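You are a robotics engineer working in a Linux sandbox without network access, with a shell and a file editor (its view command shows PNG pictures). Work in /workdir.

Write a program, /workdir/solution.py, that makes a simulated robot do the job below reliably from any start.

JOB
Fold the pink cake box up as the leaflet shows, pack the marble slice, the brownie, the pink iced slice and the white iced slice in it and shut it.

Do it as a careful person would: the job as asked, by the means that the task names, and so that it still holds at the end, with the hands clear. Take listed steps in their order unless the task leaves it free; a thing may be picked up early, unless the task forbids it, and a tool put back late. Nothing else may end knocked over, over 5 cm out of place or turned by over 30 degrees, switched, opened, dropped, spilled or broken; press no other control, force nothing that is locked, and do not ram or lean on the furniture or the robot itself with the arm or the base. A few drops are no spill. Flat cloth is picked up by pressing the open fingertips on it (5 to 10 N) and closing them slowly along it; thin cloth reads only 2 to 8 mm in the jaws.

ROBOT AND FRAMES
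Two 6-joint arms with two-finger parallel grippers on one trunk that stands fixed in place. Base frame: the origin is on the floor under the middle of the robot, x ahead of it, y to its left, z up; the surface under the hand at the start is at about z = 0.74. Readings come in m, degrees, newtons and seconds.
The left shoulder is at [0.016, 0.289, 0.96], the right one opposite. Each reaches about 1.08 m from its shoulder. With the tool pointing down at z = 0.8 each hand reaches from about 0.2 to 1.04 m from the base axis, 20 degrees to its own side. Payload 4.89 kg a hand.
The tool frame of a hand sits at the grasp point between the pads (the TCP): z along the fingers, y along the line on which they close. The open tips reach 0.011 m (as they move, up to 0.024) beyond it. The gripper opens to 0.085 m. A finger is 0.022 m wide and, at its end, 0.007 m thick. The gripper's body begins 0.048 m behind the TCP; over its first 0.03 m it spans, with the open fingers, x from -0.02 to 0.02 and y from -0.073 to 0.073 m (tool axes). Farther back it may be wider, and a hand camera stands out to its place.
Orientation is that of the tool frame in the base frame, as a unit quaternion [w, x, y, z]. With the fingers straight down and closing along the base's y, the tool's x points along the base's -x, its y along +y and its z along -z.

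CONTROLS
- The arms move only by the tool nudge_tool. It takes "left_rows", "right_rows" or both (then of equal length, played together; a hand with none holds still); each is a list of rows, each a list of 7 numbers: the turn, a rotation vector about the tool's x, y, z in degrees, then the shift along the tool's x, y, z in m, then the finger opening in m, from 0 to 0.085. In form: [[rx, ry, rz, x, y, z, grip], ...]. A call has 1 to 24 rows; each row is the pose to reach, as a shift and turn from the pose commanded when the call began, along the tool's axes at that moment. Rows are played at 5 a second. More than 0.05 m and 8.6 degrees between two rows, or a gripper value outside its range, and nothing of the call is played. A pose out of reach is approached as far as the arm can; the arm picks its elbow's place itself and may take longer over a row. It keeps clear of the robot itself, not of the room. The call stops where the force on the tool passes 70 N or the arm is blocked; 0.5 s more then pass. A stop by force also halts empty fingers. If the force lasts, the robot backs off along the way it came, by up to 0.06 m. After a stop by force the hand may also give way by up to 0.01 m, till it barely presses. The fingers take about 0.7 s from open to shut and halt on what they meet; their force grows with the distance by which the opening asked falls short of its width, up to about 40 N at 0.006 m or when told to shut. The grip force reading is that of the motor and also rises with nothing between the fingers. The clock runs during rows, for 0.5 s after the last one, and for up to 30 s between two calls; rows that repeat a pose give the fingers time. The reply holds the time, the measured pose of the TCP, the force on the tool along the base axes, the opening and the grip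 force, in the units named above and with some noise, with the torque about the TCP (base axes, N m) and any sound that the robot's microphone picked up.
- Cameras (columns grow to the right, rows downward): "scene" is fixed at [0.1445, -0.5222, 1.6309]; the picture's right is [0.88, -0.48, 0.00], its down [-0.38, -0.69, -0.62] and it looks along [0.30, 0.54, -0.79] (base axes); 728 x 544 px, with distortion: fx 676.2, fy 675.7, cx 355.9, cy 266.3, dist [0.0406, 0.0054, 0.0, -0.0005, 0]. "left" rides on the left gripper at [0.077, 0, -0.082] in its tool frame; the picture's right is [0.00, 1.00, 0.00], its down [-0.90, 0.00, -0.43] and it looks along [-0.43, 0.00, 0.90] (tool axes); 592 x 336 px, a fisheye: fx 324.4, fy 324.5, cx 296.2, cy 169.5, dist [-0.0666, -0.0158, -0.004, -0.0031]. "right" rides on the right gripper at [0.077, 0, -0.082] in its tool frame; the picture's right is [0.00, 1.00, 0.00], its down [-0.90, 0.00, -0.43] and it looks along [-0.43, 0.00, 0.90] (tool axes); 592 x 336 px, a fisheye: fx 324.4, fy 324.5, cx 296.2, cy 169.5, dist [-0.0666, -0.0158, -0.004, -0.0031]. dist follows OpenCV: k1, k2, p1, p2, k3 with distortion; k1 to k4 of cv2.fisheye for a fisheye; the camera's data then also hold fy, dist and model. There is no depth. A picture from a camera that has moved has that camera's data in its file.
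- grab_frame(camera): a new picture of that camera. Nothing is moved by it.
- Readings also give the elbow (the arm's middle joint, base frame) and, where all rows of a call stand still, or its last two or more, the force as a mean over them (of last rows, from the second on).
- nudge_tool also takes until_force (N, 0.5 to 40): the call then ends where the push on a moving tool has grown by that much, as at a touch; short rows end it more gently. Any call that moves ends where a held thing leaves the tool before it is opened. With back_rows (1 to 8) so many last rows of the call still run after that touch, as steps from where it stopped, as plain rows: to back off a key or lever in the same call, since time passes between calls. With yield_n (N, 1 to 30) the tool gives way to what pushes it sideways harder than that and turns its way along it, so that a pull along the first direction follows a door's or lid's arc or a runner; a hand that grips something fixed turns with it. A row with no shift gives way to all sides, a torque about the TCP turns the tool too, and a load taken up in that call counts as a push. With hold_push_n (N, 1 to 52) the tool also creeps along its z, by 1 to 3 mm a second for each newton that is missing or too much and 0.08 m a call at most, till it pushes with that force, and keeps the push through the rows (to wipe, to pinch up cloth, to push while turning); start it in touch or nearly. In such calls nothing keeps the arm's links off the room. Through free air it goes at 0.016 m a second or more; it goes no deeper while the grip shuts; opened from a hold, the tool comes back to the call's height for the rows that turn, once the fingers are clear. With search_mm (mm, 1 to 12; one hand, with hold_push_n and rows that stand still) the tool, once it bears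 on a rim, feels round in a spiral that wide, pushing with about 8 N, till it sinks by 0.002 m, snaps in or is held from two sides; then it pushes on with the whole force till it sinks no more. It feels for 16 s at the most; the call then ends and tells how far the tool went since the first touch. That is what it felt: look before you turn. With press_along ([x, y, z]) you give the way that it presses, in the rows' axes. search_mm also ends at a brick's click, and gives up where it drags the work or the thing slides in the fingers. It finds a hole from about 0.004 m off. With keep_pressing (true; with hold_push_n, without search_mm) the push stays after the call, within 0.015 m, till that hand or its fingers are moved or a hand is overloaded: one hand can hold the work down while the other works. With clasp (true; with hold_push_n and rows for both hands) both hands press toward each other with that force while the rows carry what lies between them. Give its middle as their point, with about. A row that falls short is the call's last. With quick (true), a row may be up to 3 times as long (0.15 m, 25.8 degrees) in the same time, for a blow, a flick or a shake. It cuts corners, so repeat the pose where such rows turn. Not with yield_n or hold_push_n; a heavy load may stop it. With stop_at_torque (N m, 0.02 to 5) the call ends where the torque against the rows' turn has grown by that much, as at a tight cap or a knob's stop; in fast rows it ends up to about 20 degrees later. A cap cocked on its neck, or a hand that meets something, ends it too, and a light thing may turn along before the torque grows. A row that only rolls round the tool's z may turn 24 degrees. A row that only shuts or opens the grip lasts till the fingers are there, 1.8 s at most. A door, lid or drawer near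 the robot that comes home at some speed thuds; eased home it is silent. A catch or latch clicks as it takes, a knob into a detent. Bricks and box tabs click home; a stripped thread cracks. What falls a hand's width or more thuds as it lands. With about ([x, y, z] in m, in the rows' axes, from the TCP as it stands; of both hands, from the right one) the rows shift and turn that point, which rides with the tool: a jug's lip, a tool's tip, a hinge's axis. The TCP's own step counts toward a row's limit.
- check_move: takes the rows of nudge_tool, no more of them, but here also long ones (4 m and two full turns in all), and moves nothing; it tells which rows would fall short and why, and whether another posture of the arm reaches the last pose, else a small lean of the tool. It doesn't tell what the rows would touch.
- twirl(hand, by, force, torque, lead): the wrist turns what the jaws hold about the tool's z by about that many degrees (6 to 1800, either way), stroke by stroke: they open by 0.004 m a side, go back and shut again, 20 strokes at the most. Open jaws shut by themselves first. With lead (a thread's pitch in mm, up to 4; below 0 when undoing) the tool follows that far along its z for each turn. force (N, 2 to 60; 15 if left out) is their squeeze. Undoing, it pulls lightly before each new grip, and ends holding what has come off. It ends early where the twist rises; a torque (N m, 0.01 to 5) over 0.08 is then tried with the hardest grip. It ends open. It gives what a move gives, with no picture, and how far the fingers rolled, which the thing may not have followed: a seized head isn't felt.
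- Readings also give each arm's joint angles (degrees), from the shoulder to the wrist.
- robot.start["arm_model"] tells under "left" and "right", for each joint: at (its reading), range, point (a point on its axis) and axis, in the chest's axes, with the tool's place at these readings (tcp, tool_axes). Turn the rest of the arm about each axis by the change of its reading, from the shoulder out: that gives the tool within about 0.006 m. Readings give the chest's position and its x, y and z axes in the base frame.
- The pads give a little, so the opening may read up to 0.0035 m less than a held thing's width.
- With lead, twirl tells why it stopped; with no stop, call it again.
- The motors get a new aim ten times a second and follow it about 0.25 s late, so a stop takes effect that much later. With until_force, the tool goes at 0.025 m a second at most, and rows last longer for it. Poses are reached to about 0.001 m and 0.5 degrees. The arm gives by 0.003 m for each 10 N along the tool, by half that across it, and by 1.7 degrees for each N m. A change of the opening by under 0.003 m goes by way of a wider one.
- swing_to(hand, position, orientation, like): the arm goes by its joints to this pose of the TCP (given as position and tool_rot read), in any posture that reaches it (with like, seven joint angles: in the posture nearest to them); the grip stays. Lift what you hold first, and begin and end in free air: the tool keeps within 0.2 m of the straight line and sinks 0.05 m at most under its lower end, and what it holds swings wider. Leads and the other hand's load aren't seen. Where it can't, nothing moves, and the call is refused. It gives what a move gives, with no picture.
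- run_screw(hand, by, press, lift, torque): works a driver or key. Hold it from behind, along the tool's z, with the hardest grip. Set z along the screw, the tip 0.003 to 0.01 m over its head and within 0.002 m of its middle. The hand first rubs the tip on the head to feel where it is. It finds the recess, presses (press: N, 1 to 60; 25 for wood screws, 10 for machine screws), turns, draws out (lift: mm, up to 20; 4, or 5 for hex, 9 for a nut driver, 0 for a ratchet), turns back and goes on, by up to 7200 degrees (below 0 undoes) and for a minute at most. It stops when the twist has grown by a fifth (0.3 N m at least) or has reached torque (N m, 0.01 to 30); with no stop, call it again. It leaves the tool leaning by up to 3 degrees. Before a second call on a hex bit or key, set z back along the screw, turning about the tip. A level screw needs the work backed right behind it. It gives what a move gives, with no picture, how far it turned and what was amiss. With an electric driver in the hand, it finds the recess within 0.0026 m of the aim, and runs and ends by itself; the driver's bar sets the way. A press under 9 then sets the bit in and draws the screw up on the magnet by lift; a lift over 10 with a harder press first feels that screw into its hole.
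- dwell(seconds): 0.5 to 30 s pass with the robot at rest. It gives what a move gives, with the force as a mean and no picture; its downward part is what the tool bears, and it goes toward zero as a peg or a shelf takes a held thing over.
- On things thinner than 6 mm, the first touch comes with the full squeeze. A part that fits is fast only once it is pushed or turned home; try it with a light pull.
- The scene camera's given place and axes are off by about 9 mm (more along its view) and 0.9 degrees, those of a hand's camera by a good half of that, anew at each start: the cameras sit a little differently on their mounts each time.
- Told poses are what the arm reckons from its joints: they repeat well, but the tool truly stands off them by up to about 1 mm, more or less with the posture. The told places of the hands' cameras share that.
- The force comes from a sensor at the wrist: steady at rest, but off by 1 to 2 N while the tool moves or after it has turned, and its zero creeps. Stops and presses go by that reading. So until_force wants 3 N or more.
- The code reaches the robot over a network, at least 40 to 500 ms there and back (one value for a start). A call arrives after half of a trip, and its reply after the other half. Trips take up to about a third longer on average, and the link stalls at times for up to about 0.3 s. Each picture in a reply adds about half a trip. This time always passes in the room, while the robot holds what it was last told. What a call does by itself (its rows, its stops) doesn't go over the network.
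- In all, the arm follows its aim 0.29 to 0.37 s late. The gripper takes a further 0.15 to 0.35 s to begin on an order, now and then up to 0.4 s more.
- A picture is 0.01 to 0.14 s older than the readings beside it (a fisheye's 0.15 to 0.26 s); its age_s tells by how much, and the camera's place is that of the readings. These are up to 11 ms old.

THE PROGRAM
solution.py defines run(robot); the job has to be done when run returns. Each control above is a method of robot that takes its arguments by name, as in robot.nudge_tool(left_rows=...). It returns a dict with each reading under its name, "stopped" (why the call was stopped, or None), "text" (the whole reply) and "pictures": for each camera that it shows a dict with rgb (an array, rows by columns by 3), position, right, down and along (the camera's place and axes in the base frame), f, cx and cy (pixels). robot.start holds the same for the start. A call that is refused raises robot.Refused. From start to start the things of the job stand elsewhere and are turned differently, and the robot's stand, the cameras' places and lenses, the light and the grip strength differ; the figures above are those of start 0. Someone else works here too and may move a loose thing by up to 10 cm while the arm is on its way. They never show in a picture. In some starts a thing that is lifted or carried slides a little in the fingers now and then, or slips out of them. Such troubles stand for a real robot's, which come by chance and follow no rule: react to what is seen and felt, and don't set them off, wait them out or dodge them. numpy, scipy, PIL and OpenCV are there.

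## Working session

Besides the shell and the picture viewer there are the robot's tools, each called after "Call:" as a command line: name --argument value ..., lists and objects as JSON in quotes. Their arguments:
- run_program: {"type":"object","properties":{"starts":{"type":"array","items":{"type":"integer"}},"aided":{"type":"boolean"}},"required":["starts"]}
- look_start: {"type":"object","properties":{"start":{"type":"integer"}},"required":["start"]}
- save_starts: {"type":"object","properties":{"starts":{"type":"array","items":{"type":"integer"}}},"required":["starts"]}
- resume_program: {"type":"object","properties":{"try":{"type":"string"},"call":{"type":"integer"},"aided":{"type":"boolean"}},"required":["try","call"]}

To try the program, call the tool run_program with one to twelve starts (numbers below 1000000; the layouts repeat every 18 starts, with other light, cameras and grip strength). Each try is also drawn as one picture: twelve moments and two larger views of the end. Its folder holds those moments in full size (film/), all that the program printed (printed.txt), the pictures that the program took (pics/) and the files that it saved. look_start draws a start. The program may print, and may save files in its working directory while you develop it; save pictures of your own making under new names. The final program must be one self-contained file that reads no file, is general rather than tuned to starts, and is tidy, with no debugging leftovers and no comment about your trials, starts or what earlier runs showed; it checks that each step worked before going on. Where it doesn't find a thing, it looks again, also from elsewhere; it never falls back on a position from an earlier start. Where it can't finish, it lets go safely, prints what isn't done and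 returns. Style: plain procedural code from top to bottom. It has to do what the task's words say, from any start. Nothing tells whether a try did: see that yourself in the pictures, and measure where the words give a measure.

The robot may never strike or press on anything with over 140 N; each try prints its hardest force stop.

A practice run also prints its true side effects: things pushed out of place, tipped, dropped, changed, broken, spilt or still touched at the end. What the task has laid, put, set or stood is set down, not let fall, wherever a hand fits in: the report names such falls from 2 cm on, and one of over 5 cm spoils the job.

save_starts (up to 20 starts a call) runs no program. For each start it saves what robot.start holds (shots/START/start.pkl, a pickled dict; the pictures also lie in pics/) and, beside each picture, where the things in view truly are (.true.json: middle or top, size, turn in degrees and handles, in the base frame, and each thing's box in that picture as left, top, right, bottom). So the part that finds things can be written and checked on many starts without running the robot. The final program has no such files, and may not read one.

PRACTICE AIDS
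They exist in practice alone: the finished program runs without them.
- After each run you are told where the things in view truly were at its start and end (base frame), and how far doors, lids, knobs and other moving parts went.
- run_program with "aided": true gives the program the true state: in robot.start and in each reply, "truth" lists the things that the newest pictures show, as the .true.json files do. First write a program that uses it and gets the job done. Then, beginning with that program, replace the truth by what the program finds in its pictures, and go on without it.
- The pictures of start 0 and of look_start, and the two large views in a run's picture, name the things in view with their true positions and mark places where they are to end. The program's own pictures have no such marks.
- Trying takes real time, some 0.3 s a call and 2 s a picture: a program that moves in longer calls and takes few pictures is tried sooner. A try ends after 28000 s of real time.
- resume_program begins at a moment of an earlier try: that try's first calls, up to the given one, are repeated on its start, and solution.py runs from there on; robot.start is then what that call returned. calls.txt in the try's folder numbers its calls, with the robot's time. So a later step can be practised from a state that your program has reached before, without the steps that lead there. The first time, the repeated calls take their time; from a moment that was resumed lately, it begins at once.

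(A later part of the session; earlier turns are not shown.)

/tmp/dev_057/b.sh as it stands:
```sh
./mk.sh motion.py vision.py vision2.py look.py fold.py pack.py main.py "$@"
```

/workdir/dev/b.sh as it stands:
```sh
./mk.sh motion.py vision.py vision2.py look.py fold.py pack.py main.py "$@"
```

```bash
cd /workdir; sed -n 1,480p solution.py
```

```text
import re
from contextlib import suppress

import cv2
import numpy as np
from scipy.optimize import least_squares
from scipy.spatial.transform import Rotation

HANDS = ("left", "right")
SIDE = {"left": 1.0, "right": -1.0}
OTHER = {"left": "right", "right": "left"}
UP = np.array([0.0, 0.0, 1.0])
DOWN = np.diag([-1.0, 1.0, -1.0])
TABLE = 0.74
CARD = 0.0015
HOLD_FORCE = 30.0
GIVE = np.array([0.00015, 0.00015, 0.0003])
TIP_HALF_WIDTH = 0.011
PAD = 0.0065
OPEN = 0.085
NEAR = 0.42

# The blank, in the box's frame.
HALF_DEPTH, HALF_WIDTH, WALL = 0.0645, 0.096, 0.0522
EAR_HINGE, EAR = 0.0625, {"front": 0.0602, "back": 0.0563}
WALL_TOP, INNER_WALL = 0.0045, 0.0522
LID, LID_HALF_WIDTH, WING, FLAP = 0.1223, 0.0925, 0.0445, 0.0448
LID_HINGE = HALF_DEPTH + WALL
FLAP_HINGE = LID_HINGE + LID
FRONT = ("front wall", "wall top", "inner wall")
END = {"front": -1.0, "back": 1.0}
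PINKNESS, PINK = np.float32([1, -1.7, 0.7]), 0.17

# For each panel: the angle at which it comes to rest once folded, and the least and the most that will do.
ANGLES = {"side": (84, 80, 100), "front ear": (81, 68, 180), "back ear": (88, 78, 180), "front wall": (90, 82, 98),
          "wing": (94, 89, 112), "flap": (67, 52, 180), "back wall": (38, 30, 100)}
LOWEST_LID = 21

SLICES = ("marble slice", "brownie", "pink iced slice", "white iced slice")
SLICE_LENGTH, SLICE_WIDTH, SLICE_HEIGHT, CRUMB_HEIGHT = 0.06, 0.034, 0.023, 0.02
TRAY_FLOOR, TRAY_HALF_LENGTH, TRAY_HALF_WIDTH = TABLE + 0.004, 0.105, 0.095
GRIP_HEIGHT, SQUEEZE, OVER_TRAY, OVER_WALL = 0.009, 0.003, 0.045, 0.072
KNUCKLES_CLEAR = 0.0105
TIPPING_LEAN, TIPPING_TURN = 63, 110

# Ways to grip a slice: the turn from its length, the shift from its middle and the opening.
GRIPS = ((0, 0, 0.08), (0, 0, 0.07), (90, 0, 0.05), (0, 0.012, 0.07), (0, -0.012, 0.07), (90, 0.016, 0.05), (90, -0.016, 0.05))

state = {}


class Trouble(Exception):
    """A step did not work."""


class Blocked(Trouble):
    """A hand met something in its way, or did not reach."""


def sin(degrees):
    return np.sin(np.radians(degrees))


def cos(degrees):
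    return np.cos(np.radians(degrees))


def turn(axis, degrees):
    axis = np.asarray(axis, float)
    return cv2.Rodrigues(axis / np.linalg.norm(axis) * np.radians(degrees))[0]


def measured(hand):
    reply = state["reply"]
    w, x, y, z = reply[hand + "_tool_rot"]
    return np.array(reply[hand + "_position"], float), Rotation.from_quat([x, y, z, w]).as_matrix()


def measured_width(hand):
    return state["reply"][hand + "_gripper_width"]


def begin(robot):
    state.clear()
    state.update(robot=robot, reply=robot.start, aim={}, heard="", packing=False, hang=GRIP_HEIGHT, fixed=set(), alarms=[])
    state.update(box=np.zeros(3), bend=dict.fromkeys(PANELS, 0.0), mount={hand: np.zeros(6) for hand in HANDS})
    for hand in HANDS:
        state["aim"][hand] = measured(hand) + (float(np.clip(measured_width(hand), 0, OPEN)),)


def between(a, b, step=0.045, angle=8.4):
    """Poses from a to b, each at most one row apart."""
    spin = Rotation.from_matrix(a[1].T @ b[1]).as_rotvec()
    count = max(1, int(np.ceil(max(np.linalg.norm(b[0] - a[0]) / step, np.degrees(np.linalg.norm(spin)) / angle) - 1e-6)))
    return [(a[0] + (b[0] - a[0]) * k / count, a[1] @ Rotation.from_rotvec(spin * k / count).as_matrix(), b[2])
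            for k in range(1, count + 1)]


def rows_from(start, poses):
    return [[float(x) for x in (*np.degrees(Rotation.from_matrix(start[1].T @ rot).as_rotvec()),
                                *(start[1].T @ (place - start[0])), grip)] for place, rot, grip in poses]


def unloaded(hand, pose):
    """The pose asked of a hand that has crept on until it pushes."""
    _, rot, grip = pose
    return measured(hand)[0] - rot @ (GIVE * (rot.T @ np.array(state["reply"][hand + "_ft_force"]))), rot, grip


def move(step=0.045, until_force=None, push=None, **ways):
    """Takes one hand or both through their poses. With until_force, tells whether they got to the end without a touch."""
    paths = {}
    for hand, poses in ways.items():
        paths[hand] = []
        for a, b in zip([state["aim"][hand]] + poses, poses):
            paths[hand] += between(a, b, step)
    count = max(len(path) for path in paths.values())
    options = {name: value for name, value in (("until_force", until_force), ("hold_push_n", push)) if value}
    for first in range(0, count, 24):
        parts = {hand: (path + [path[-1]] * (count - len(path)))[first:first + 24] for hand, path in paths.items()}
        reply = state["robot"].nudge_tool(**{hand + "_rows": rows_from(state["aim"][hand], part)
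                                             for hand, part in parts.items()}, **options)
        state["reply"] = reply
        state["heard"] += reply["text"]
        short = {hand: np.linalg.norm(measured(hand)[0] - part[-1][0]) for hand, part in parts.items()}
        stopped = reply["stopped"] or (not push and max(short.values()) > 0.02 and "a pose is out of reach")
        for hand, part in parts.items():
            (place, rot), last = measured(hand), part[-1]
            free = np.linalg.norm(reply[hand + "_ft_force"]) < 4.5
            settled = len(part) > 2 and np.allclose(last[0], part[-3][0])
            if stopped:
                state["aim"][hand] = (place, last[1] if until_force else rot, last[2])
            elif push:
                state["aim"][hand] = unloaded(hand, last)
            else:
                state["aim"][hand] = (place, *last[1:]) if free and (settled or short[hand] > 0.002) else last
        if stopped:
            if until_force:
                return False
            if "left the tool" not in stopped:
                raise Blocked(stopped)
            row = first + int(re.search(r"row (\d+)", stopped)[1])
            return move(step, None, push, **{hand: path[min(row, len(path)) - 1:] for hand, path in paths.items()})
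    return True


def go(hand, *poses, **options):
    return move(**{hand: list(poses)}, **options)


def wait(seconds):
    state["reply"] = state["robot"].dwell(seconds=seconds)
    state["heard"] += state["reply"]["text"]


def shifted(pose, shift):
    return pose[0] + shift, pose[1], pose[2]


def tip_reach(grip):
    """How far the fingertips stand beyond the TCP at this opening."""
    return np.sqrt(0.05715 ** 2 - (grip / 2 - 0.0055) ** 2) - 0.0329


def box_axes():
    return turn(UP, state["box"][2])


def in_room(point):
    """From the box's frame (u to the lid, v to the left, z up from the table) to the base frame."""
    return np.array([*state["box"][:2], TABLE]) + box_axes() @ np.asarray(point, float)


def in_box(point):
    return box_axes().T @ (point - in_room((0, 0, 0)))


def tool(hand, tip, yaw=None, lean=(0, 0), grip=0.0):
    """Pose with the fingertips' middle at tip (box frame). At yaw 0 the camera stands toward the box's front; without a
    yaw, toward the hand's own side. lean: degrees by which the wrist is off the vertical toward u and v."""
    rot = turn(UP, -90 * SIDE[hand] if yaw is None else yaw) @ DOWN
    if np.hypot(*lean) > 0:
        rot = turn((-lean[1], lean[0], 0), np.hypot(*lean)) @ rot
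    rot = box_axes() @ rot
    return in_room(tip) - rot[:, 2] * tip_reach(grip), rot, grip


def room_pose(hand, x, y, height, yaw=None, grip=OPEN):
    """Like tool, with the fingers straight down, but in the base frame."""
    yaw = -90 * SIDE[hand] if yaw is None else yaw
    return tool(hand, in_box(np.array([x, y, TABLE + height])), yaw - state["box"][2], grip=grip)


def gripping(pose, grip):
    return pose[0], pose[1], grip


def backed(pose, distance):
    return shifted(pose, -pose[1][:, 2] * distance)


def tip_height(pose):
    return pose[0][2] + pose[1][2, 2] * tip_reach(pose[2]) - TABLE


def raised(pose, height):
    """The pose straight above, with the fingertips at least so high over the table."""
    return shifted(pose, UP * max(0.0, height - tip_height(pose)))


def way_over(hand, pose, height=0.09):
    """Up, across and down to the pose."""
    return [raised(state["aim"][hand], height), raised(pose, height), pose]


def pressing_pose(hand, spot, yaw=None, lean=(0, 0), gap=0.0):
    """Pose in which the lowest corner of the shut fingertips is gap above the flat card."""
    rot = tool(hand, (0, 0, 0), yaw, lean)[1]
    corner = TIP_HALF_WIDTH * abs(rot[2, 0]) + PAD * abs(rot[2, 1])
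    return tool(hand, (*spot, CARD + corner + gap), yaw, lean)


def press(hand, way, force, keep=False):
    """Pushes along way (box frame) until the force is there. Tells whether it came."""
    way, options = box_axes() @ way, {"keep_pressing": True} if keep else {}
    for _ in range(3):
        _, rot, grip = state["aim"][hand]
        reply = state["robot"].nudge_tool(**{hand + "_rows": [[0.0] * 6 + [grip]] * 7}, hold_push_n=force,
                                          press_along=[float(x) for x in rot.T @ way], **options)
        state["reply"] = reply
        state["heard"] += reply["text"]
        state["aim"][hand] = unloaded(hand, state["aim"][hand])
        if -way @ reply[hand + "_ft_force"] > 0.72 * force:
            return True
    return False


def press_down(hand, force=HOLD_FORCE):
    """Pins the card to the table with a hand that is just above it, and keeps it so."""
    press(hand, -UP, force, keep=True)




def panel(parent, hinge, out, corners):
    """A panel of the flat blank: what it hangs on, a point and the axis of its crease, and points along its outline."""
    corners = np.array([(*corner, 0.0) for corner in corners + corners[:1]])
    outline, along = [], []
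    for a, b in zip(corners, corners[1:]):
        count = int(np.linalg.norm(b - a) / 0.005) + 1
        outline += [a + (b - a) * k / count for k in range(count)]
        along += [k > 0 for k in range(count)]
    return dict(parent=parent, hinge=np.array([*hinge, 0.0]), axis=np.cross([*out, 0.0], UP), outline=np.array(outline),
                along=np.array(along))


def strip(parent, near, far, half_width, far_half_width=None):
    far_half_width = far_half_width or half_width
    return panel(parent, (near, 0), (np.sign(far - near), 0),
                 [(near, half_width), (far, far_half_width), (far, -far_half_width), (near, -half_width)])


def blank():
    top = -HALF_DEPTH - WALL
    inner = [(top - WALL_TOP, 0.0935), (-0.1732, 0.0912), (-0.1732, 0.071), (-0.1753, 0.068), (-0.1753, 0.037), (-0.1732, 0.034)]
    panels = {"base": strip(None, -HALF_DEPTH, HALF_DEPTH, HALF_WIDTH),
              "front wall": strip("base", -HALF_DEPTH, top, HALF_WIDTH),
              "wall top": strip("front wall", top, top - WALL_TOP, LID_HALF_WIDTH),
              "inner wall": panel("wall top", (top - WALL_TOP, 0), (-1, 0), inner + [(u, -v) for u, v in inner[::-1]]),
              "back wall": strip("base", HALF_DEPTH, LID_HINGE, HALF_WIDTH),
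              "lid": strip("back wall", LID_HINGE, FLAP_HINGE, LID_HALF_WIDTH),
              "flap": strip("lid", FLAP_HINGE, FLAP_HINGE + FLAP, 0.088, 0.0765)}
    side = [(-EAR_HINGE, HALF_WIDTH), (-EAR_HINGE, HALF_WIDTH + WALL), (EAR_HINGE, HALF_WIDTH + WALL), (EAR_HINGE, HALF_WIDTH)]
    wing = [(0.1225, LID_HALF_WIDTH), (0.124, 0.1015), (0.128, 0.108), (0.1345, 0.1152), (0.141, 0.1207), (0.1535, 0.1287),
            (0.1725, 0.1377), (0.2165, 0.1377), (0.2335, LID_HALF_WIDTH)]
    for hand, s in SIDE.items():
        panels[hand + " side"] = panel("base", (0, s * HALF_WIDTH), (0, s), [(u, s * v) for u, v in side])
        panels[hand + " wing"] = panel("lid", (0, s * LID_HALF_WIDTH), (0, s), [(u, s * v) for u, v in wing])
        for name, end in END.items():
            tip = EAR_HINGE + EAR[name]
            ear = [(EAR_HINGE, 0.098), (tip, 0.098), (tip, 0.137), (tip - 0.0205, 0.1469), (EAR_HINGE, 0.1469)]
            panels[f"{hand} {name} ear"] = panel(hand + " side", (end * EAR_HINGE, 0), (end, 0), [(end * u, s * v) for u, v in ear])
    return panels


PANELS = blank()
SPLITS = np.cumsum([len(part["outline"]) for part in PANELS.values()])[:-1]
ALONG = np.concatenate([part["along"] for part in PANELS.values()])
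CREASED = np.concatenate([np.any([np.abs(np.cross(part["outline"] - other["hinge"], other["axis"])[:, 2]) < 1e-6
                                  for other in PANELS.values() if other is part or other["parent"] == name], axis=0)
                          for name, part in PANELS.items()])


def panel_frames(box, bend):
    """For each panel, the turn and shift that take it from the flat blank to where it stands in the base frame."""
    frames = {None: (turn(UP, box[2]), np.array([box[0], box[1], TABLE + CARD / 2]))}
    for name, part in PANELS.items():
        (rot, shift), fold = frames[part["parent"]], turn(part["axis"], bend[name])
        frames[name] = rot @ fold, shift + rot @ (part["hinge"] - fold @ part["hinge"])
    return frames


def outlines(box, bend):
    """The panels' outlines in the base frame, on both faces of the card."""
    frames, points = panel_frames(box, bend), []
    for name, part in PANELS.items():
        rot, shift = frames[name]
        points.append(part["outline"] @ rot.T + shift + np.multiply.outer([[-CARD / 2], [CARD / 2]], rot[:, 2]))
    return np.concatenate(points, axis=1)


def view_of(hand, picture):
    view = dict(picture, hand=hand, sway=np.zeros(6), axes=np.array([picture["right"], picture["down"], picture["along"]]))
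    smooth = cv2.GaussianBlur(picture["rgb"].astype(np.float32), (0, 0), 0.8)
    view["pink"] = np.log(smooth + 4) @ PINKNESS
    view["light"] = smooth[..., 1] / np.percentile(smooth[..., 1], 85)
    view["vote"] = np.where(view["pink"] > PINK, 1.0 * (view["light"] > 0.15), -1.0 * (view["light"] > 0.45)).astype(np.float32)
    return view


def project(view, points):
    """Pixels of points (base frame) in a hand camera's fisheye picture."""
    mount = state["mount"][view["hand"]] + view["sway"]
    seen = (points - view["position"]) @ (cv2.Rodrigues(mount[3:])[0] @ view["axes"]).T + mount[:3]
    off = np.hypot(seen[..., 0], seen[..., 1]) + 1e-9
    angle = np.arctan2(off, seen[..., 2])
    near = np.minimum(angle, 1.2)
    radius = near * np.polyval([*view["dist"][::-1], 1], near ** 2) + angle - near
    return seen[..., :2] * (radius / off)[..., None] * (view["f"], view["fy"]) + (view["cx"], view["cy"])


def sample(image, pixels):
    pixels = pixels.astype(np.float32)
    return cv2.remap(image, pixels[..., 0], pixels[..., 1], cv2.INTER_LINEAR)


def shadow(view, pixels):
    """The part of the picture that the outlines cover."""
    mask = np.zeros(view["pink"].shape, np.uint8)
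    for face in pixels:
        for polygon in np.split(np.round(face * 8).astype(np.int32), SPLITS):
            cv2.fillPoly(mask, [polygon], 1, shift=3)
    return mask


def stray_pink(view):
    """How much pink adjoins the model outside its outline, as a share of the model's area."""
    mask = shadow(view, project(view, outlines(state["box"], state["bend"])))
    patches = cv2.connectedComponents(np.uint8(view["vote"] > 0) | mask)[1]
    outside = np.isin(patches, patches[mask > 0]) & (cv2.dilate(mask, np.ones((7, 7))) == 0)
    return outside.sum() / max(mask.sum(), 1)


def climb(score, start, steps, rounds=5):
    """Pattern search for the best score."""
    best, value = np.array(start, float), score(start)
    for moves in (np.diag(steps) / 2 ** k for k in range(rounds)):
        for _ in range(8):
            before = value
            for step in (*moves, *-moves):
                tried = score(best + step)
                if tried > value:
                    best, value = best + step, tried
            if value == before:
                break
    return best, value


def find_edges(view, points, reach):
    """Looks across the box's expected outline for the step from pink to the table. Gives the points that have one, the
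    face of each (cut edges are not pink, so there it is the nearer face), the outward normals and the pixels found."""
    pixels = project(view, points)
    mask = shadow(view, pixels)
    normal = (np.roll(pixels[0], -1, axis=0) - np.roll(pixels[0], 1, axis=0))[:, ::-1] * (1, -1)
    normal[SPLITS - 1], normal[-1] = normal[SPLITS - 2], normal[-2]
    normal /= np.linalg.norm(normal, axis=1, keepdims=True) + 1e-9
    covered = sample(mask, pixels.mean(axis=0)[:, None] + normal[:, None] * np.array([-5, -3, 3, 5])[:, None])
    normal[covered[:, 2] > 0] *= -1
    index = np.flatnonzero(ALONG & (covered[:, 0] == covered[:, 1]) & (covered[:, 2] == covered[:, 3]) & (covered[:, 1] != covered[:, 2]))
    if not len(index):
        return index, index, normal[index], normal[index]
    face = np.where(CREASED, (pixels * normal).sum(axis=2).argmax(axis=0),
                    np.linalg.norm(points - view["position"], axis=2).argmin(axis=0))[index]
    normal, start = normal[index], pixels[face, index]
    offsets = np.arange(-reach - 3, reach + 3.1, 0.5)
    lines = start[:, None] + normal[:, None] * offsets[:, None]
    pink, light, rows = sample(view["pink"], lines), sample(view["light"], lines), np.arange(len(index))
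    at = (pink[:, 4:-8] + pink[:, 2:-10] - pink[:, 8:-4] - pink[:, 10:-2]).argmax(axis=1) + 6
    window = pink[rows[:, None], at[:, None] + np.arange(-6, 7)]
    inner, outer = window[:, :2].mean(axis=1), window[:, -2:].mean(axis=1)
    share = np.clip((window - outer[:, None]) / (inner - outer + 1e-6)[:, None], 0, 1)
    found = start + normal * (offsets[at] + (share.sum(axis=1) - 6.5) / 2)[:, None]
    good = (inner - outer > 0.2) & (outer < PINK) & (light[rows, at + 6] > 0.4) & (light[rows, at - 6] > 0.15)
    return index[good], face[good], normal[good], found[good]


def fit_box(views, loose, learn=False):
    """Fits the box's place and the loose panels' angles to the pink outline. loose gives for each panel how far its
    angle may be from what is expected. With learn the cameras' mounts are fitted too, and each view may sway a little
    by itself. Tells how many points of the outline agree."""
    cameras = [*state["mount"].values(), *[view["sway"] for view in views]] if learn else []
    start = np.concatenate([state["box"], [state["bend"][name] for name in loose], *cameras])
    play = np.repeat([0.003, 0.004] * len(HANDS) + [0.0005, 0.0012] * len(views), 3)
    doubt = np.array([0.05, 0.05, 20, *loose.values(), *play])[:len(start)]

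    def posed(off):
        values = start + off * doubt
        state["box"] = values[:3]
        state["bend"].update(zip(loose, np.clip(values[3:], -40, 150)))
        for camera, value in zip(cameras, values[3 + len(loose):].reshape(-1, 6)):
            camera[:] = value
        return outlines(state["box"], state["bend"])

    def misfit(off):
        points = posed(off)
        return np.concatenate([((project(view, points[face, index]) - found) * normal).sum(axis=1)
                               for view, (index, face, normal, found) in zip(views, edges)] + [off * 0.7])

    off = np.zeros(len(start))
    for reach in (14, 7, 4, 3):
        edges = [find_edges(view, posed(off), reach) for view in views]
        off = least_squares(misfit, off, loss="cauchy", f_scale=reach / 5, diff_step=1e-4, max_nfev=12).x
    return int((np.abs(misfit(off)[:-len(off)]) < 1.2).sum())


def cover(views, box, bend):
    """How many pixels of pink the model covers, less those of the table."""
    points = outlines(box, bend)[1:]
    return sum((view["vote"] * shadow(view, project(view, points))).sum() for view in views)


def search_box(views, loose, turns):
    """Moves the model until it covers the most pink and the least table."""
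    def score(values):
        off = (values[3:] - expected) / list(loose.values())
        return cover(views, values[:3], {**state["bend"], **dict(zip(loose, values[3:]))}) - 8 * off @ off

    expected = np.array([state["bend"][name] for name in loose])
    starts = [np.concatenate([state["box"] + (0, 0, degrees), expected]) for degrees in turns]
    best = max((climb(score, start, [0.024, 0.024, 12, *loose.values()]) for start in starts), key=lambda found: found[1])[0]
    state["box"] = best[:3]
    state["bend"].update(zip(loose, best[3:]))


def from_above(view, image, corner, size, height, step):
    """An image of the view, laid out on a level plane: rows along y, columns along x. NaN where it shows nothing."""
    x, y = np.meshgrid(*(np.arange(low, low + length, step) for low, length in zip(corner, size)))
    pixels = project(view, np.stack([x, y, np.full_like(x, height)], axis=-1))
    plane = sample(image, pixels)
    plane[(pixels < 1).any(axis=-1) | (pixels > np.array(image.shape[1::-1]) - 2).any(axis=-1)] = np.nan
    return plane


def above(value, low, high):
    return np.clip((value - low) / (high - low), 0, 1).astype(np.float32)


def likeness_to(name, view):
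    """How much each pixel looks like the slice's top, like its crumb and like what may show at its foot."""
    light = np.log(cv2.GaussianBlur(view["rgb"].astype(np.float32), (0, 0), 1) + 4)
    red, green, blue = np.moveaxis(light - np.median(light[view["vote"] < 0], axis=0), -1, 0)
    yellow, ruddy, brightest = green - blue, red - green, max(0.12, np.percentile(blue, 99.6))
    dark = above(-red, 0.42, 0.66)
    fudge = dark * above(blue - red, -0.58, -0.42) * above(-ruddy, -0.4, -0.3)
    cocoa = dark * above(ruddy, 0.24, 0.34) * above(yellow, 0.1, 0.2)
    marble = above(yellow, 0.12, 0.24) * above(red - blue, 0.3, 0.5)
    sponge = above(yellow, 0.25, 0.45) * above(-ruddy, -0.3, -0.22)
    pink = above(ruddy - 0.7 * yellow + red / 2, 0.42, 0.58) * above(-yellow, 0, 0.08)
    white = above((blue - 2 * np.maximum(ruddy, 0)) / brightest, -0.2, 0.8)
    cake, anything = np.max([marble, pink, above(white, 0.7, 0.9)], axis=0), np.ones_like(red)
    return dict(zip(SLICES, ((marble, marble, cake), (fudge, cocoa, np.maximum(cake, dark)),
                             (pink, sponge, anything), (white, sponge, anything))))[name]


def oblongs(likeness, half, reach, least):
    """Oblongs of this half size that reach the least likeness and stand out on all four sides: score, column, row, turn."""
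    grid = np.stack(np.meshgrid(np.linspace(-1, 1, 13), np.linspace(-1, 1, 13)), axis=-1)
    rim = np.stack([grid[0], grid[-1], grid[:, 0], grid[:, -1]])

    def sides(pose, *margins):
```

```bash
cd /workdir/dev; python3 - <<'E'
s=open('motion.py').read().rstrip('\n')+'\n'
open('motion.py','w').write(s)
E
./b.sh; mkdir -p old/v82; cp *.py ../solution.py old/v82/; python3 -c "
import re;s=open('/workdir/solution.py').read();print(len(re.findall(r'\n{4,}',s)));compile(s,'x','exec')"; grep -n "truth\|open(\|log(" ../solution.py; md5sum ../solution.py
```

```text
0
313:    view["pink"] = np.log(smooth + 4) @ PINKNESS
458:    light = np.log(cv2.GaussianBlur(view["rgb"].astype(np.float32), (0, 0), 1) + 4)
523:    light = np.log(from_above(view, view["rgb"].astype(np.float32), (first, y - 0.12), (0.3, 0.24), TABLE, step) + 4)
a6ae83ec7b40500f7df54c83b95ae3b7  ../solution.py
```

Call:
run_program --starts '[71,72,73,74,75,76,77,78,79,80,81,82]'

```text
start 71: the program ran to its end; ended at 621 s after 311 calls; force stops 0; side effects: none; picture: runs/091_start71/film.png
truly, at the start (base frame, m): pink cake box middle [0.43, 0.182, 0.741], turned -115.0 degrees; marble slice middle [0.378, -0.184, 0.755], turned -33.0 degrees; pink cake box inside top [0.431, 0.181, 0.742], turned -115.0 degrees; brownie middle [0.449, -0.23, 0.755], turned -33.0 degrees; pink iced slice middle [0.504, -0.147, 0.755], turned -33.0 degrees; white iced slice middle [0.433, -0.101, 0.755], turned -33.0 degrees; pink cake box left lid wing middle [0.641, 0.206, 0.741], turned to 0.0 degrees (shut 90.0, open 0.0); pink cake box left back ear middle [0.563, 0.254, 0.741], turned to 0.0 degrees (shut 90.0, open 0.0); box leaflet middle [0.903, 0.251, 0.873], turned -88.0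 degrees; cake finger tray middle [0.441, -0.166, 0.745], turned -33.0 degrees; pink cake box lid middle [0.591, 0.106, 0.741], turned to 0.0 degrees (shut 90.0, open 0.0); pink cake box lid flap middle [0.666, 0.071, 0.741], turned to -0.0 degrees (shut 90.0, open 0.0); pink cake box back wall middle [0.512, 0.143, 0.741], turned to -0.0 degrees (shut 90.0, open 0.0); pink cake box left side middle [0.482, 0.292, 0.741], turned to -0.0 degrees (shut 90.0, open 0.0); pink cake box right lid wing middle [0.546, 0.003, 0.741], turned to 0.0 degrees (shut 90.0, open 0.0); pink cake box right back ear middle [0.459, 0.033, 0.741], turned to 0.0 degrees (shut 90.0, open 0.0)
truly, at the end (base frame, m): pink cake box middle [0.42, 0.167, 0.741], turned -91.0 degrees; pink cake box right lid wing middle [0.421, 0.076, 0.774], turned to 94.0 degrees (shut 90.0, open 0.0); pink cake box left lid wing middle [0.423, 0.258, 0.774], turned to 94.4 degrees (shut 90.0, open 0.0); pink cake box lid middle [0.426, 0.167, 0.793], turned to 92.0 degrees (shut 90.0, open 0.0); pink cake box right side middle [0.419, 0.071, 0.767], turned to 89.4 degrees (shut 90.0, open 0.0); pink cake box left side middle [0.421, 0.264, 0.767], turned to 89.4 degrees (shut 90.0, open 0.0); pink cake box back wall middle [0.486, 0.166, 0.767], turned to 87.7 degrees (shut 90.0, open 0.0); pink cake box wall top middle [0.358, 0.168, 0.793], turned to 83.9 degrees (shut 90.0, open 0.0); pink cake box lid flap middle [0.364, 0.168, 0.771], turned to 87.8 degrees (shut 90.0, open 0.0); pink cake box inner wall middle [0.36, 0.168, 0.768], turned to 95.3 degrees (shut 90.0, open 0.0); pink cake box front wall middle [0.355, 0.168, 0.767], turned to 89.5 degrees (shut 90.0, open 0.0); cake finger tray middle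 [0.441, -0.166, 0.745], turned -33.0 degrees
truly, parts that move: pink cake box left lid wing turns from 90 (shut) to 0 (open) degrees: 0 at the start, -0.1 to 161.7 on the way, 94.4 at the end; pink cake box left back ear turns from 90 (shut) to 0 (open) degrees: 0 at the start, -8.8 to 155 on the way, 89.5 at the end; pink cake box lid turns from 90 (shut) to 0 (open) degrees: 0 at the start, -0.9 to 92.6 on the way, 92 at the end; pink cake box lid flap turns from 90 (shut) to 0 (open) degrees: -0 at the start, -0.1 to 124.4 on the way, 87.8 at the end; pink cake box back wall turns from 90 (shut) to 0 (open) degrees: -0 at the start, -2.4 to 87.7 on the way, 87.7 at the end; pink cake box left side turns from 90 (shut) to 0 (open) degrees: -0 at the start, -0 to 142 on the way, 89.4 at the end; pink cake box right lid wing turns from 90 (shut) to 0 (open) degrees: 0 at the start, 0 to 161.6 on the way, 94 at the end; pink cake box right back ear turns from 90 (shut) to 0 (open) degrees: 0 at the start, -5 to 155.7 on the way, 89.5 at the end

start 72: the program ran to its end; ended at 566 s after 312 calls; force stops 0; side effects: none; picture: runs/091_start72/film.png
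truly, at the start (base frame, m): pink cake box middle [0.409, 0.124, 0.741], turned -104.0 degrees; marble slice middle [0.393, -0.274, 0.755], turned -45.0 degrees; pink cake box inside top [0.41, 0.124, 0.742], turned -104.0 degrees; brownie middle [0.453, -0.333, 0.755], turned -45.0 degrees; pink iced slice middle [0.523, -0.262, 0.755], turned -45.0 degrees; white iced slice middle [0.463, -0.203, 0.755], turned -45.0 degrees; cake finger tray middle [0.458, -0.268, 0.745], turned -45.0 degrees; pink cake box right lid wing middle [0.556, -0.029, 0.741], turned to 0.0 degrees (shut 90.0, open 0.0); pink cake box lid middle [0.581, 0.08, 0.741], turned to -0.0 degrees (shut 90.0, open 0.0); pink cake box right back ear middle [0.466, -0.016, 0.741], turned to 0.0 degrees (shut 90.0, open 0.0); pink cake box back wall middle [0.497, 0.102, 0.741], turned to -0.0 degrees (shut 90.0, open 0.0); pink cake box lid flap middle [0.662, 0.059, 0.741], turned to -0.0 degrees (shut 90.0, open 0.0); pink cake box left lid wing middle [0.612, 0.188, 0.741], turned to 0.0 degrees (shut 90.0, open 0.0); pink cake box right side middle [0.379, 0.006, 0.741], turned to 0.0 degrees (shut 90.0, open 0.0); pink cake box left back ear middle [0.527, 0.22, 0.741], turned to 0.0 degrees (shut 90.0, open 0.0); churn bridge middle [0.581, -0.815, 0.793], turned -90.0 degrees
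truly, at the end (base frame, m): pink cake box right lid wing middle [0.422, 0.05, 0.773], turned to 93.1 degrees (shut 90.0, open 0.0); pink cake box left lid wing middle [0.42, 0.233, 0.773], turned to 91.5 degrees (shut 90.0, open 0.0); pink cake box lid middle [0.425, 0.141, 0.793], turned to 92.4 degrees (shut 90.0, open 0.0); pink cake box right side middle [0.42, 0.045, 0.767], turned to 89.4 degrees (shut 90.0, open 0.0); pink cake box left side middle [0.418, 0.238, 0.767], turned to 89.4 degrees (shut 90.0, open 0.0); pink cake box wall top middle [0.356, 0.141, 0.793], turned to 84.6 degrees (shut 90.0, open 0.0); pink cake box back wall middle [0.485, 0.142, 0.767], turned to 87.7 degrees (shut 90.0, open 0.0); pink cake box lid flap middle [0.363, 0.141, 0.771], turned to 87.5 degrees (shut 90.0, open 0.0); pink cake box inner wall middle [0.359, 0.141, 0.768], turned to 94.6 degrees (shut 90.0, open 0.0); pink cake box front wall middle [0.354, 0.141, 0.767], turned to 89.5 degrees (shut 90.0, open 0.0); cake finger tray middle [0.458, -0.268, 0.745], turned -45.0 degrees
truly, parts that move: pink cake box right lid wing turns from 90 (shut) to 0 (open) degrees: 0 at the start, 0 to 160.8 on the way, 93.1 at the end; pink cake box lid turns from 90 (shut) to 0 (open) degrees: -0 at the start, -1.5 to 92.7 on the way, 92.4 at the end; pink cake box right back ear turns from 90 (shut) to 0 (open) degrees: 0 at the start, -8.9 to 158.1 on the way, 89.5 at the end; pink cake box back wall turns from 90 (shut) to 0 (open) degrees: -0 at the start, -2.4 to 87.7 on the way, 87.7 at the end; pink cake box lid flap turns from 90 (shut) to 0 (open) degrees: -0 at the start, -0.1 to 126.4 on the way, 87.5 at the end; pink cake box left lid wing turns from 90 (shut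) to 0 (open) degrees: 0 at the start, -0.1 to 157.4 on the way, 91.5 at the end; pink cake box right side turns from 90 (shut) to 0 (open) degrees: 0 at the start, 0 to 142 on the way, 89.4 at the end; pink cake box left back ear turns from 90 (shut) to 0 (open) degrees: 0 at the start, -7.2 to 157.4 on the way, 89.5 at the end

start 73: the program ran to its end; ended at 549 s after 304 calls; force stops 0; side effects: none; picture: runs/091_start73/film.png
truly, at the start (base frame, m): pink cake box middle [0.379, 0.144, 0.741], turned -96.0 degrees; marble slice middle [0.378, -0.107, 0.755], turned -161.0 degrees; pink cake box inside top [0.381, 0.143, 0.742], turned -96.0 degrees; brownie middle [0.299, -0.134, 0.755], turned -161.0 degrees; pink iced slice middle [0.331, -0.229, 0.755], turned -161.0 degrees; white iced slice middle [0.411, -0.202, 0.755], turned -161.0 degrees; pink cake box left lid wing middle [0.571, 0.236, 0.741], turned to 0.0 degrees (shut 90.0, open 0.0); pink cake box lid middle [0.556, 0.125, 0.741], turned to 0.0 degrees (shut 90.0, open 0.0); pink cake box left back ear middle [0.481, 0.255, 0.741], turned to 0.0 degrees (shut 90.0, open 0.0); pink cake box back wall middle [0.47, 0.134, 0.741], turned to -0.0 degrees (shut 90.0, open 0.0); pink cake box lid flap middle [0.639, 0.117, 0.741], turned to -0.0 degrees (shut 90.0, open 0.0); pink cake box left side middle [0.392, 0.265, 0.741], turned to -0.0 degrees (shut 90.0, open 0.0); pink cake box right lid wing middle [0.548, 0.013, 0.741], turned to 0.0 degrees (shut 90.0, open 0.0); pink cake box right back ear middle [0.456, 0.013, 0.741], turned to 0.0 degrees (shut 90.0, open 0.0); pink cake box right side middle [0.367, 0.022, 0.741], turned to -0.0 degrees (shut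 90.0, open 0.0); pink cake box front wall middle [0.289, 0.153, 0.741], turned to -0.0 degrees (shut 90.0, open 0.0)
truly, at the end (base frame, m): pink cake box right lid wing middle [0.43, 0.069, 0.774], turned to 94.5 degrees (shut 90.0, open 0.0); pink cake box left lid wing middle [0.44, 0.252, 0.774], turned to 92.6 degrees (shut 90.0, open 0.0); pink cake box lid middle [0.438, 0.16, 0.793], turned to 92.1 degrees (shut 90.0, open 0.0); pink cake box right side middle [0.428, 0.064, 0.767], turned to 89.4 degrees (shut 90.0, open 0.0); pink cake box left side middle [0.438, 0.257, 0.767], turned to 89.4 degrees (shut 90.0, open 0.0); pink cake box wall top middle [0.37, 0.164, 0.793], turned to 86.1 degrees (shut 90.0, open 0.0); pink cake box back wall middle [0.498, 0.157, 0.767], turned to 87.7 degrees (shut 90.0, open 0.0); pink cake box lid flap middle [0.377, 0.163, 0.771], turned to 87.7 degrees (shut 90.0, open 0.0); pink cake box inner wall middle [0.373, 0.163, 0.768], turned to 93.1 degrees (shut 90.0, open 0.0); pink cake box front wall middle [0.368, 0.164, 0.767], turned to 89.5 degrees (shut 90.0, open 0.0); cake finger tray middle [0.355, -0.168, 0.745], turned -161.0 degrees; box leaflet middle [0.864, 0.23, 0.873], turned -86.0 degrees
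truly, parts that move: pink cake box left lid wing turns from 90 (shut) to 0 (open) degrees: 0 at the start, -0.1 to 159.1 on the way, 92.6 at the end; pink cake box lid turns from 90 (shut) to 0 (open) degrees: 0 at the start, -1.2 to 92.5 on the way, 92.1 at the end; pink cake box left back ear turns from 90 (shut) to 0 (open) degrees: 0 at the start, -9.1 to 158.5 on the way, 89.5 at the end; pink cake box back wall turns from 90 (shut) to 0 (open) degrees: -0 at the start, -2.4 to 87.7 on the way, 87.7 at the end; pink cake box lid flap turns from 90 (shut) to 0 (open) degrees: -0 at the start, -0.2 to 125.6 on the way, 87.7 at the end; pink cake box left side turns from 90 (shut) to 0 (open) degrees: -0 at the start, -0 to 142.2 on the way, 89.4 at the end; pink cake box right lid wing turns from 90 (shut) to 0 (open) degrees: 0 at the start, 0 to 162.2 on the way, 94.5 at the end; pink cake box right back ear turns from 90 (shut) to 0 (open) degrees: 0 at the start, -7.3 to 155.9 on the way, 89.5 at the end

start 74: the program ran to its end; ended at 589 s after 311 calls; force stops 0; side effects: none; picture: runs/091_start74/film.png
truly, at the start (base frame, m): pink cake box middle [0.513, 0.165, 0.741], turned -90.0 degrees; marble slice middle [0.541, -0.116, 0.755], turned -173.0 degrees; pink cake box inside top [0.514, 0.165, 0.742], turned -90.0 degrees; brownie middle [0.458, -0.126, 0.755], turned -173.0 degrees; pink iced slice middle [0.469, -0.225, 0.755], turned -173.0 degrees; white iced slice middle [0.553, -0.216, 0.755], turned -173.0 degrees; pink cake box back wall middle [0.604, 0.165, 0.741], turned to -0.0 degrees (shut 90.0, open 0.0); cake finger tray middle [0.505, -0.171, 0.745], turned -173.0 degrees; pink cake box front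 wall middle [0.422, 0.166, 0.741], turned to -0.0 degrees (shut 90.0, open 0.0); pink cake box right side middle [0.512, 0.043, 0.741], turned to -0.0 degrees (shut 90.0, open 0.0); pink cake box left side middle [0.514, 0.288, 0.741], turned to -0.0 degrees (shut 90.0, open 0.0); pink cake box right back ear middle [0.602, 0.043, 0.741], turned to 0.0 degrees (shut 90.0, open 0.0); pink cake box left back ear middle [0.604, 0.287, 0.741], turned to 0.0 degrees (shut 90.0, open 0.0); pink cake box wall top middle [0.394, 0.166, 0.741], turned to -0.0 degrees (shut 90.0, open 0.0); pink cake box lid middle [0.691, 0.165, 0.741], turned to 0.0 degrees (shut 90.0, open 0.0); pink cake box right front ear middle [0.421, 0.044, 0.741], turned to -0.0 degrees (shut 90.0, open 0.0)
truly, at the end (base frame, m): pink cake box right lid wing middle [0.422, 0.051, 0.773], turned to 94.2 degrees (shut 90.0, open 0.0); pink cake box left lid wing middle [0.424, 0.234, 0.773], turned to 92.8 degrees (shut 90.0, open 0.0); pink cake box lid middle [0.426, 0.142, 0.793], turned to 92.4 degrees (shut 90.0, open 0.0); pink cake box right side middle [0.42, 0.046, 0.767], turned to 89.4 degrees (shut 90.0, open 0.0); pink cake box left side middle [0.421, 0.239, 0.767], turned to 89.5 degrees (shut 90.0, open 0.0); pink cake box back wall middle [0.486, 0.142, 0.767], turned to 87.7 degrees (shut 90.0, open 0.0); pink cake box wall top middle [0.358, 0.143, 0.793], turned to 84.5 degrees (shut 90.0, open 0.0); pink cake box lid flap middle [0.365, 0.143, 0.771], turned to 87.5 degrees (shut 90.0, open 0.0); pink cake box inner wall middle [0.361, 0.143, 0.768], turned to 94.7 degrees (shut 90.0, open 0.0); pink cake box front wall middle [0.356, 0.143, 0.767], turned to 89.5 degrees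 (shut 90.0, open 0.0); cake finger tray middle [0.505, -0.171, 0.745], turned -173.0 degrees
truly, parts that move: pink cake box back wall turns from 90 (shut) to 0 (open) degrees: -0 at the start, -2.4 to 87.7 on the way, 87.7 at the end; pink cake box front wall turns from 90 (shut) to 0 (open) degrees: -0 at the start, -0.1 to 90.6 on the way, 89.5 at the end; pink cake box right side turns from 90 (shut) to 0 (open) degrees: -0 at the start, -0 to 142.2 on the way, 89.4 at the end; pink cake box left side turns from 90 (shut) to 0 (open) degrees: -0 at the start, -0 to 142.2 on the way, 89.5 at the end; pink cake box right back ear turns from 90 (shut) to 0 (open) degrees: 0 at the start, -9.2 to 156.4 on the way, 89.5 at the end; pink cake box left back ear turns from 90 (shut) to 0 (open) degrees: 0 at the start, -9.1 to 157 on the way, 89.5 at the end; pink cake box wall top turns from 90 (shut) to 0 (open) degrees: -0 at the start, -0 to 89.2 on the way, 84.5 at the end; pink cake box lid turns from 90 (shut) to 0 (open) degrees: 0 at the start, -0.9 to 93 on the way, 92.4 at the end

start 75: the program ran to its end; ended at 643 s after 320 calls; force stops 0; side effects: none; picture: runs/091_start75/film.png
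truly, at the start (base frame, m): pink cake box middle [0.478, 0.265, 0.741], turned -61.0 degrees; marble slice middle [0.571, -0.137, 0.755], turned 162.0 degrees; pink cake box inside top [0.479, 0.266, 0.742], turned -61.0 degrees; brownie middle [0.492, -0.111, 0.755], turned 162.0 degrees; pink iced slice middle [0.46, -0.206, 0.755], turned 162.0 degrees; white iced slice middle [0.54, -0.232, 0.755], turned 162.0 degrees; pink cake box lid middle [0.634, 0.351, 0.741], turned to 0.0 degrees (shut 90.0, open 0.0); pink cake box lid flap middle [0.706, 0.391, 0.741], turned to -0.0 degrees (shut 90.0, open 0.0); pink cake box back wall middle [0.557, 0.309, 0.741], turned to -0.0 degrees (shut 90.0, open 0.0); pink cake box left lid wing middle [0.583, 0.451, 0.741], turned to 0.0 degrees (shut 90.0, open 0.0); pink cake box right lid wing middle [0.69, 0.254, 0.741], turned to 0.0 degrees (shut 90.0, open 0.0); pink cake box left back ear middle [0.498, 0.415, 0.741], turned to 0.0 degrees (shut 90.0, open 0.0); pink cake box right back ear middle [0.615, 0.202, 0.741], turned to 0.0 degrees (shut 90.0, open 0.0); cake finger tray middle [0.516, -0.171, 0.745], turned 162.0 degrees; pink cake box left side middle [0.419, 0.373, 0.741], turned to -0.0 degrees (shut 90.0, open 0.0); pink cake box right side middle [0.536, 0.158, 0.741], turned to -0.0 degrees (shut 90.0, open 0.0)
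truly, at the end (base frame, m): pink cake box right lid wing middle [0.421, 0.061, 0.773], turned to 94.5 degrees (shut 90.0, open 0.0); pink cake box lid middle [0.423, 0.152, 0.793], turned to 92.5 degrees (shut 90.0, open 0.0); pink cake box left lid wing middle [0.419, 0.244, 0.773], turned to 93.0 degrees (shut 90.0, open 0.0); pink cake box right side middle [0.419, 0.056, 0.767], turned to 89.5 degrees (shut 90.0, open 0.0); pink cake box left side middle [0.417, 0.249, 0.767], turned to 89.4 degrees (shut 90.0, open 0.0); pink cake box back wall middle [0.484, 0.153, 0.767], turned to 87.7 degrees (shut 90.0, open 0.0); pink cake box wall top middle [0.355, 0.152, 0.793], turned to 84.2 degrees (shut 90.0, open 0.0); pink cake box lid flap middle [0.362, 0.152, 0.77], turned to 87.4 degrees (shut 90.0, open 0.0); pink cake box inner wall middle [0.358, 0.152, 0.768], turned to 95.0 degrees (shut 90.0, open 0.0); pink cake box front wall middle [0.353, 0.152, 0.767], turned to 89.5 degrees (shut 90.0, open 0.0); cake finger tray middle [0.516, -0.171, 0.745], turned 162.0 degrees
truly, parts that move: pink cake box lid turns from 90 (shut) to 0 (open) degrees: 0 at the start, -1 to 92.9 on the way, 92.5 at the end; pink cake box lid flap turns from 90 (shut) to 0 (open) degrees: -0 at the start, -0.1 to 123.8 on the way, 87.4 at the end; pink cake box back wall turns from 90 (shut) to 0 (open) degrees: -0 at the start, -2.4 to 87.7 on the way, 87.7 at the end; pink cake box left lid wing turns from 90 (shut) to 0 (open) degrees: 0 at the start, 0 to 159.9 on the way, 93 at the end; pink cake box right lid wing turns from 90 (shut) to 0 (open) degrees: 0 at the start, 0 to 161.6 on the way, 94.5 at the end; pink cake box left back ear turns from 90 (shut) to 0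 (open) degrees: 0 at the start, -5.4 to 155.1 on the way, 89.5 at the end; pink cake box right back ear turns from 90 (shut) to 0 (open) degrees: 0 at the start, -8.3 to 157 on the way, 89.5 at the end; pink cake box left side turns from 90 (shut) to 0 (open) degrees: -0 at the start, -0 to 140.3 on the way, 89.4 at the end

start 76: the program ran to its end; ended at 630 s after 313 calls; force stops 0; side effects: none; picture: runs/091_start76/film.png
truly, at the start (base frame, m): pink cake box middle [0.373, 0.196, 0.741], turned -64.0 degrees; marble slice middle [0.384, -0.076, 0.755], turned -91.0 degrees; pink cake box inside top [0.374, 0.196, 0.742], turned -64.0 degrees; brownie middle [0.383, -0.16, 0.755], turned -91.0 degrees; pink iced slice middle [0.483, -0.162, 0.755], turned -91.0 degrees; white iced slice middle [0.484, -0.078, 0.755], turned -91.0 degrees; pink cake box lid flap middle [0.607, 0.31, 0.741], turned to -0.0 degrees (shut 90.0, open 0.0); pink cake box lid middle [0.533, 0.273, 0.741], turned to 0.0 degrees (shut 90.0, open 0.0); pink cake box left lid wing middle [0.487, 0.376, 0.741], turned to 0.0 degrees (shut 90.0, open 0.0); pink cake box back wall middle [0.454, 0.235, 0.741], turned to -0.0 degrees (shut 90.0, open 0.0); pink cake box right lid wing middle [0.585, 0.174, 0.741], turned to 0.0 degrees (shut 90.0, open 0.0); pink cake box left back ear middle [0.4, 0.344, 0.741], turned to 0.0 degrees (shut 90.0, open 0.0); pink cake box right back ear middle [0.507, 0.125, 0.741], turned to 0.0 degrees (shut 90.0, open 0.0); box leaflet middle [0.851, 0.223, 0.873], turned -90.0 degrees; pink cake box left side middle [0.319, 0.305, 0.741], turned to -0.0 degrees (shut 90.0, open 0.0); cake finger tray middle [0.433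, -0.119, 0.745], turned -91.0 degrees
truly, at the end (base frame, m): pink cake box right lid wing middle [0.425, 0.087, 0.773], turned to 92.9 degrees (shut 90.0, open 0.0); pink cake box left lid wing middle [0.422, 0.27, 0.774], turned to 94.2 degrees (shut 90.0, open 0.0); pink cake box lid middle [0.427, 0.179, 0.793], turned to 92.1 degrees (shut 90.0, open 0.0); pink cake box right side middle [0.423, 0.082, 0.767], turned to 89.5 degrees (shut 90.0, open 0.0); pink cake box left side middle [0.42, 0.275, 0.767], turned to 89.4 degrees (shut 90.0, open 0.0); pink cake box back wall middle [0.487, 0.18, 0.767], turned to 87.7 degrees (shut 90.0, open 0.0); pink cake box wall top middle [0.359, 0.178, 0.793], turned to 85.9 degrees (shut 90.0, open 0.0); pink cake box lid flap middle [0.365, 0.178, 0.771], turned to 87.7 degrees (shut 90.0, open 0.0); pink cake box inner wall middle [0.362, 0.178, 0.768], turned to 93.3 degrees (shut 90.0, open 0.0); pink cake box front wall middle [0.356, 0.178, 0.767], turned to 89.5 degrees (shut 90.0, open 0.0); cake finger tray middle [0.433, -0.119, 0.745], turned -91.0 degrees; box leaflet middle [0.851, 0.223, 0.873], turned -90.0 degrees
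truly, parts that move: pink cake box lid flap turns from 90 (shut) to 0 (open) degrees: -0 at the start, -0.1 to 126.3 on the way, 87.7 at the end; pink cake box lid turns from 90 (shut) to 0 (open) degrees: 0 at the start, -1 to 92.5 on the way, 92.1 at the end; pink cake box left lid wing turns from 90 (shut) to 0 (open) degrees: 0 at the start, 0 to 161.1 on the way, 94.2 at the end; pink cake box back wall turns from 90 (shut) to 0 (open) degrees: -0 at the start, -2.4 to 87.7 on the way, 87.7 at the end; pink cake box right lid wing turns from 90 (shut) to 0 (open) degrees: 0 at the start, 0 to 159.4 on the way, 92.9 at the end; pink cake box left back ear turns from 90 (shut) to 0 (open) degrees: 0 at the start, -8.8 to 155.9 on the way, 89.5 at the end; pink cake box right back ear turns from 90 (shut) to 0 (open) degrees: 0 at the start, -7.4 to 158.4 on the way, 89.5 at the end; pink cake box left side turns from 90 (shut) to 0 (open) degrees: -0 at the start, -0 to 142 on the way, 89.4 at the end

start 77: the program ran to its end; ended at 574 s after 302 calls; force stops 0; side effects: none; picture: runs/091_start77/film.png
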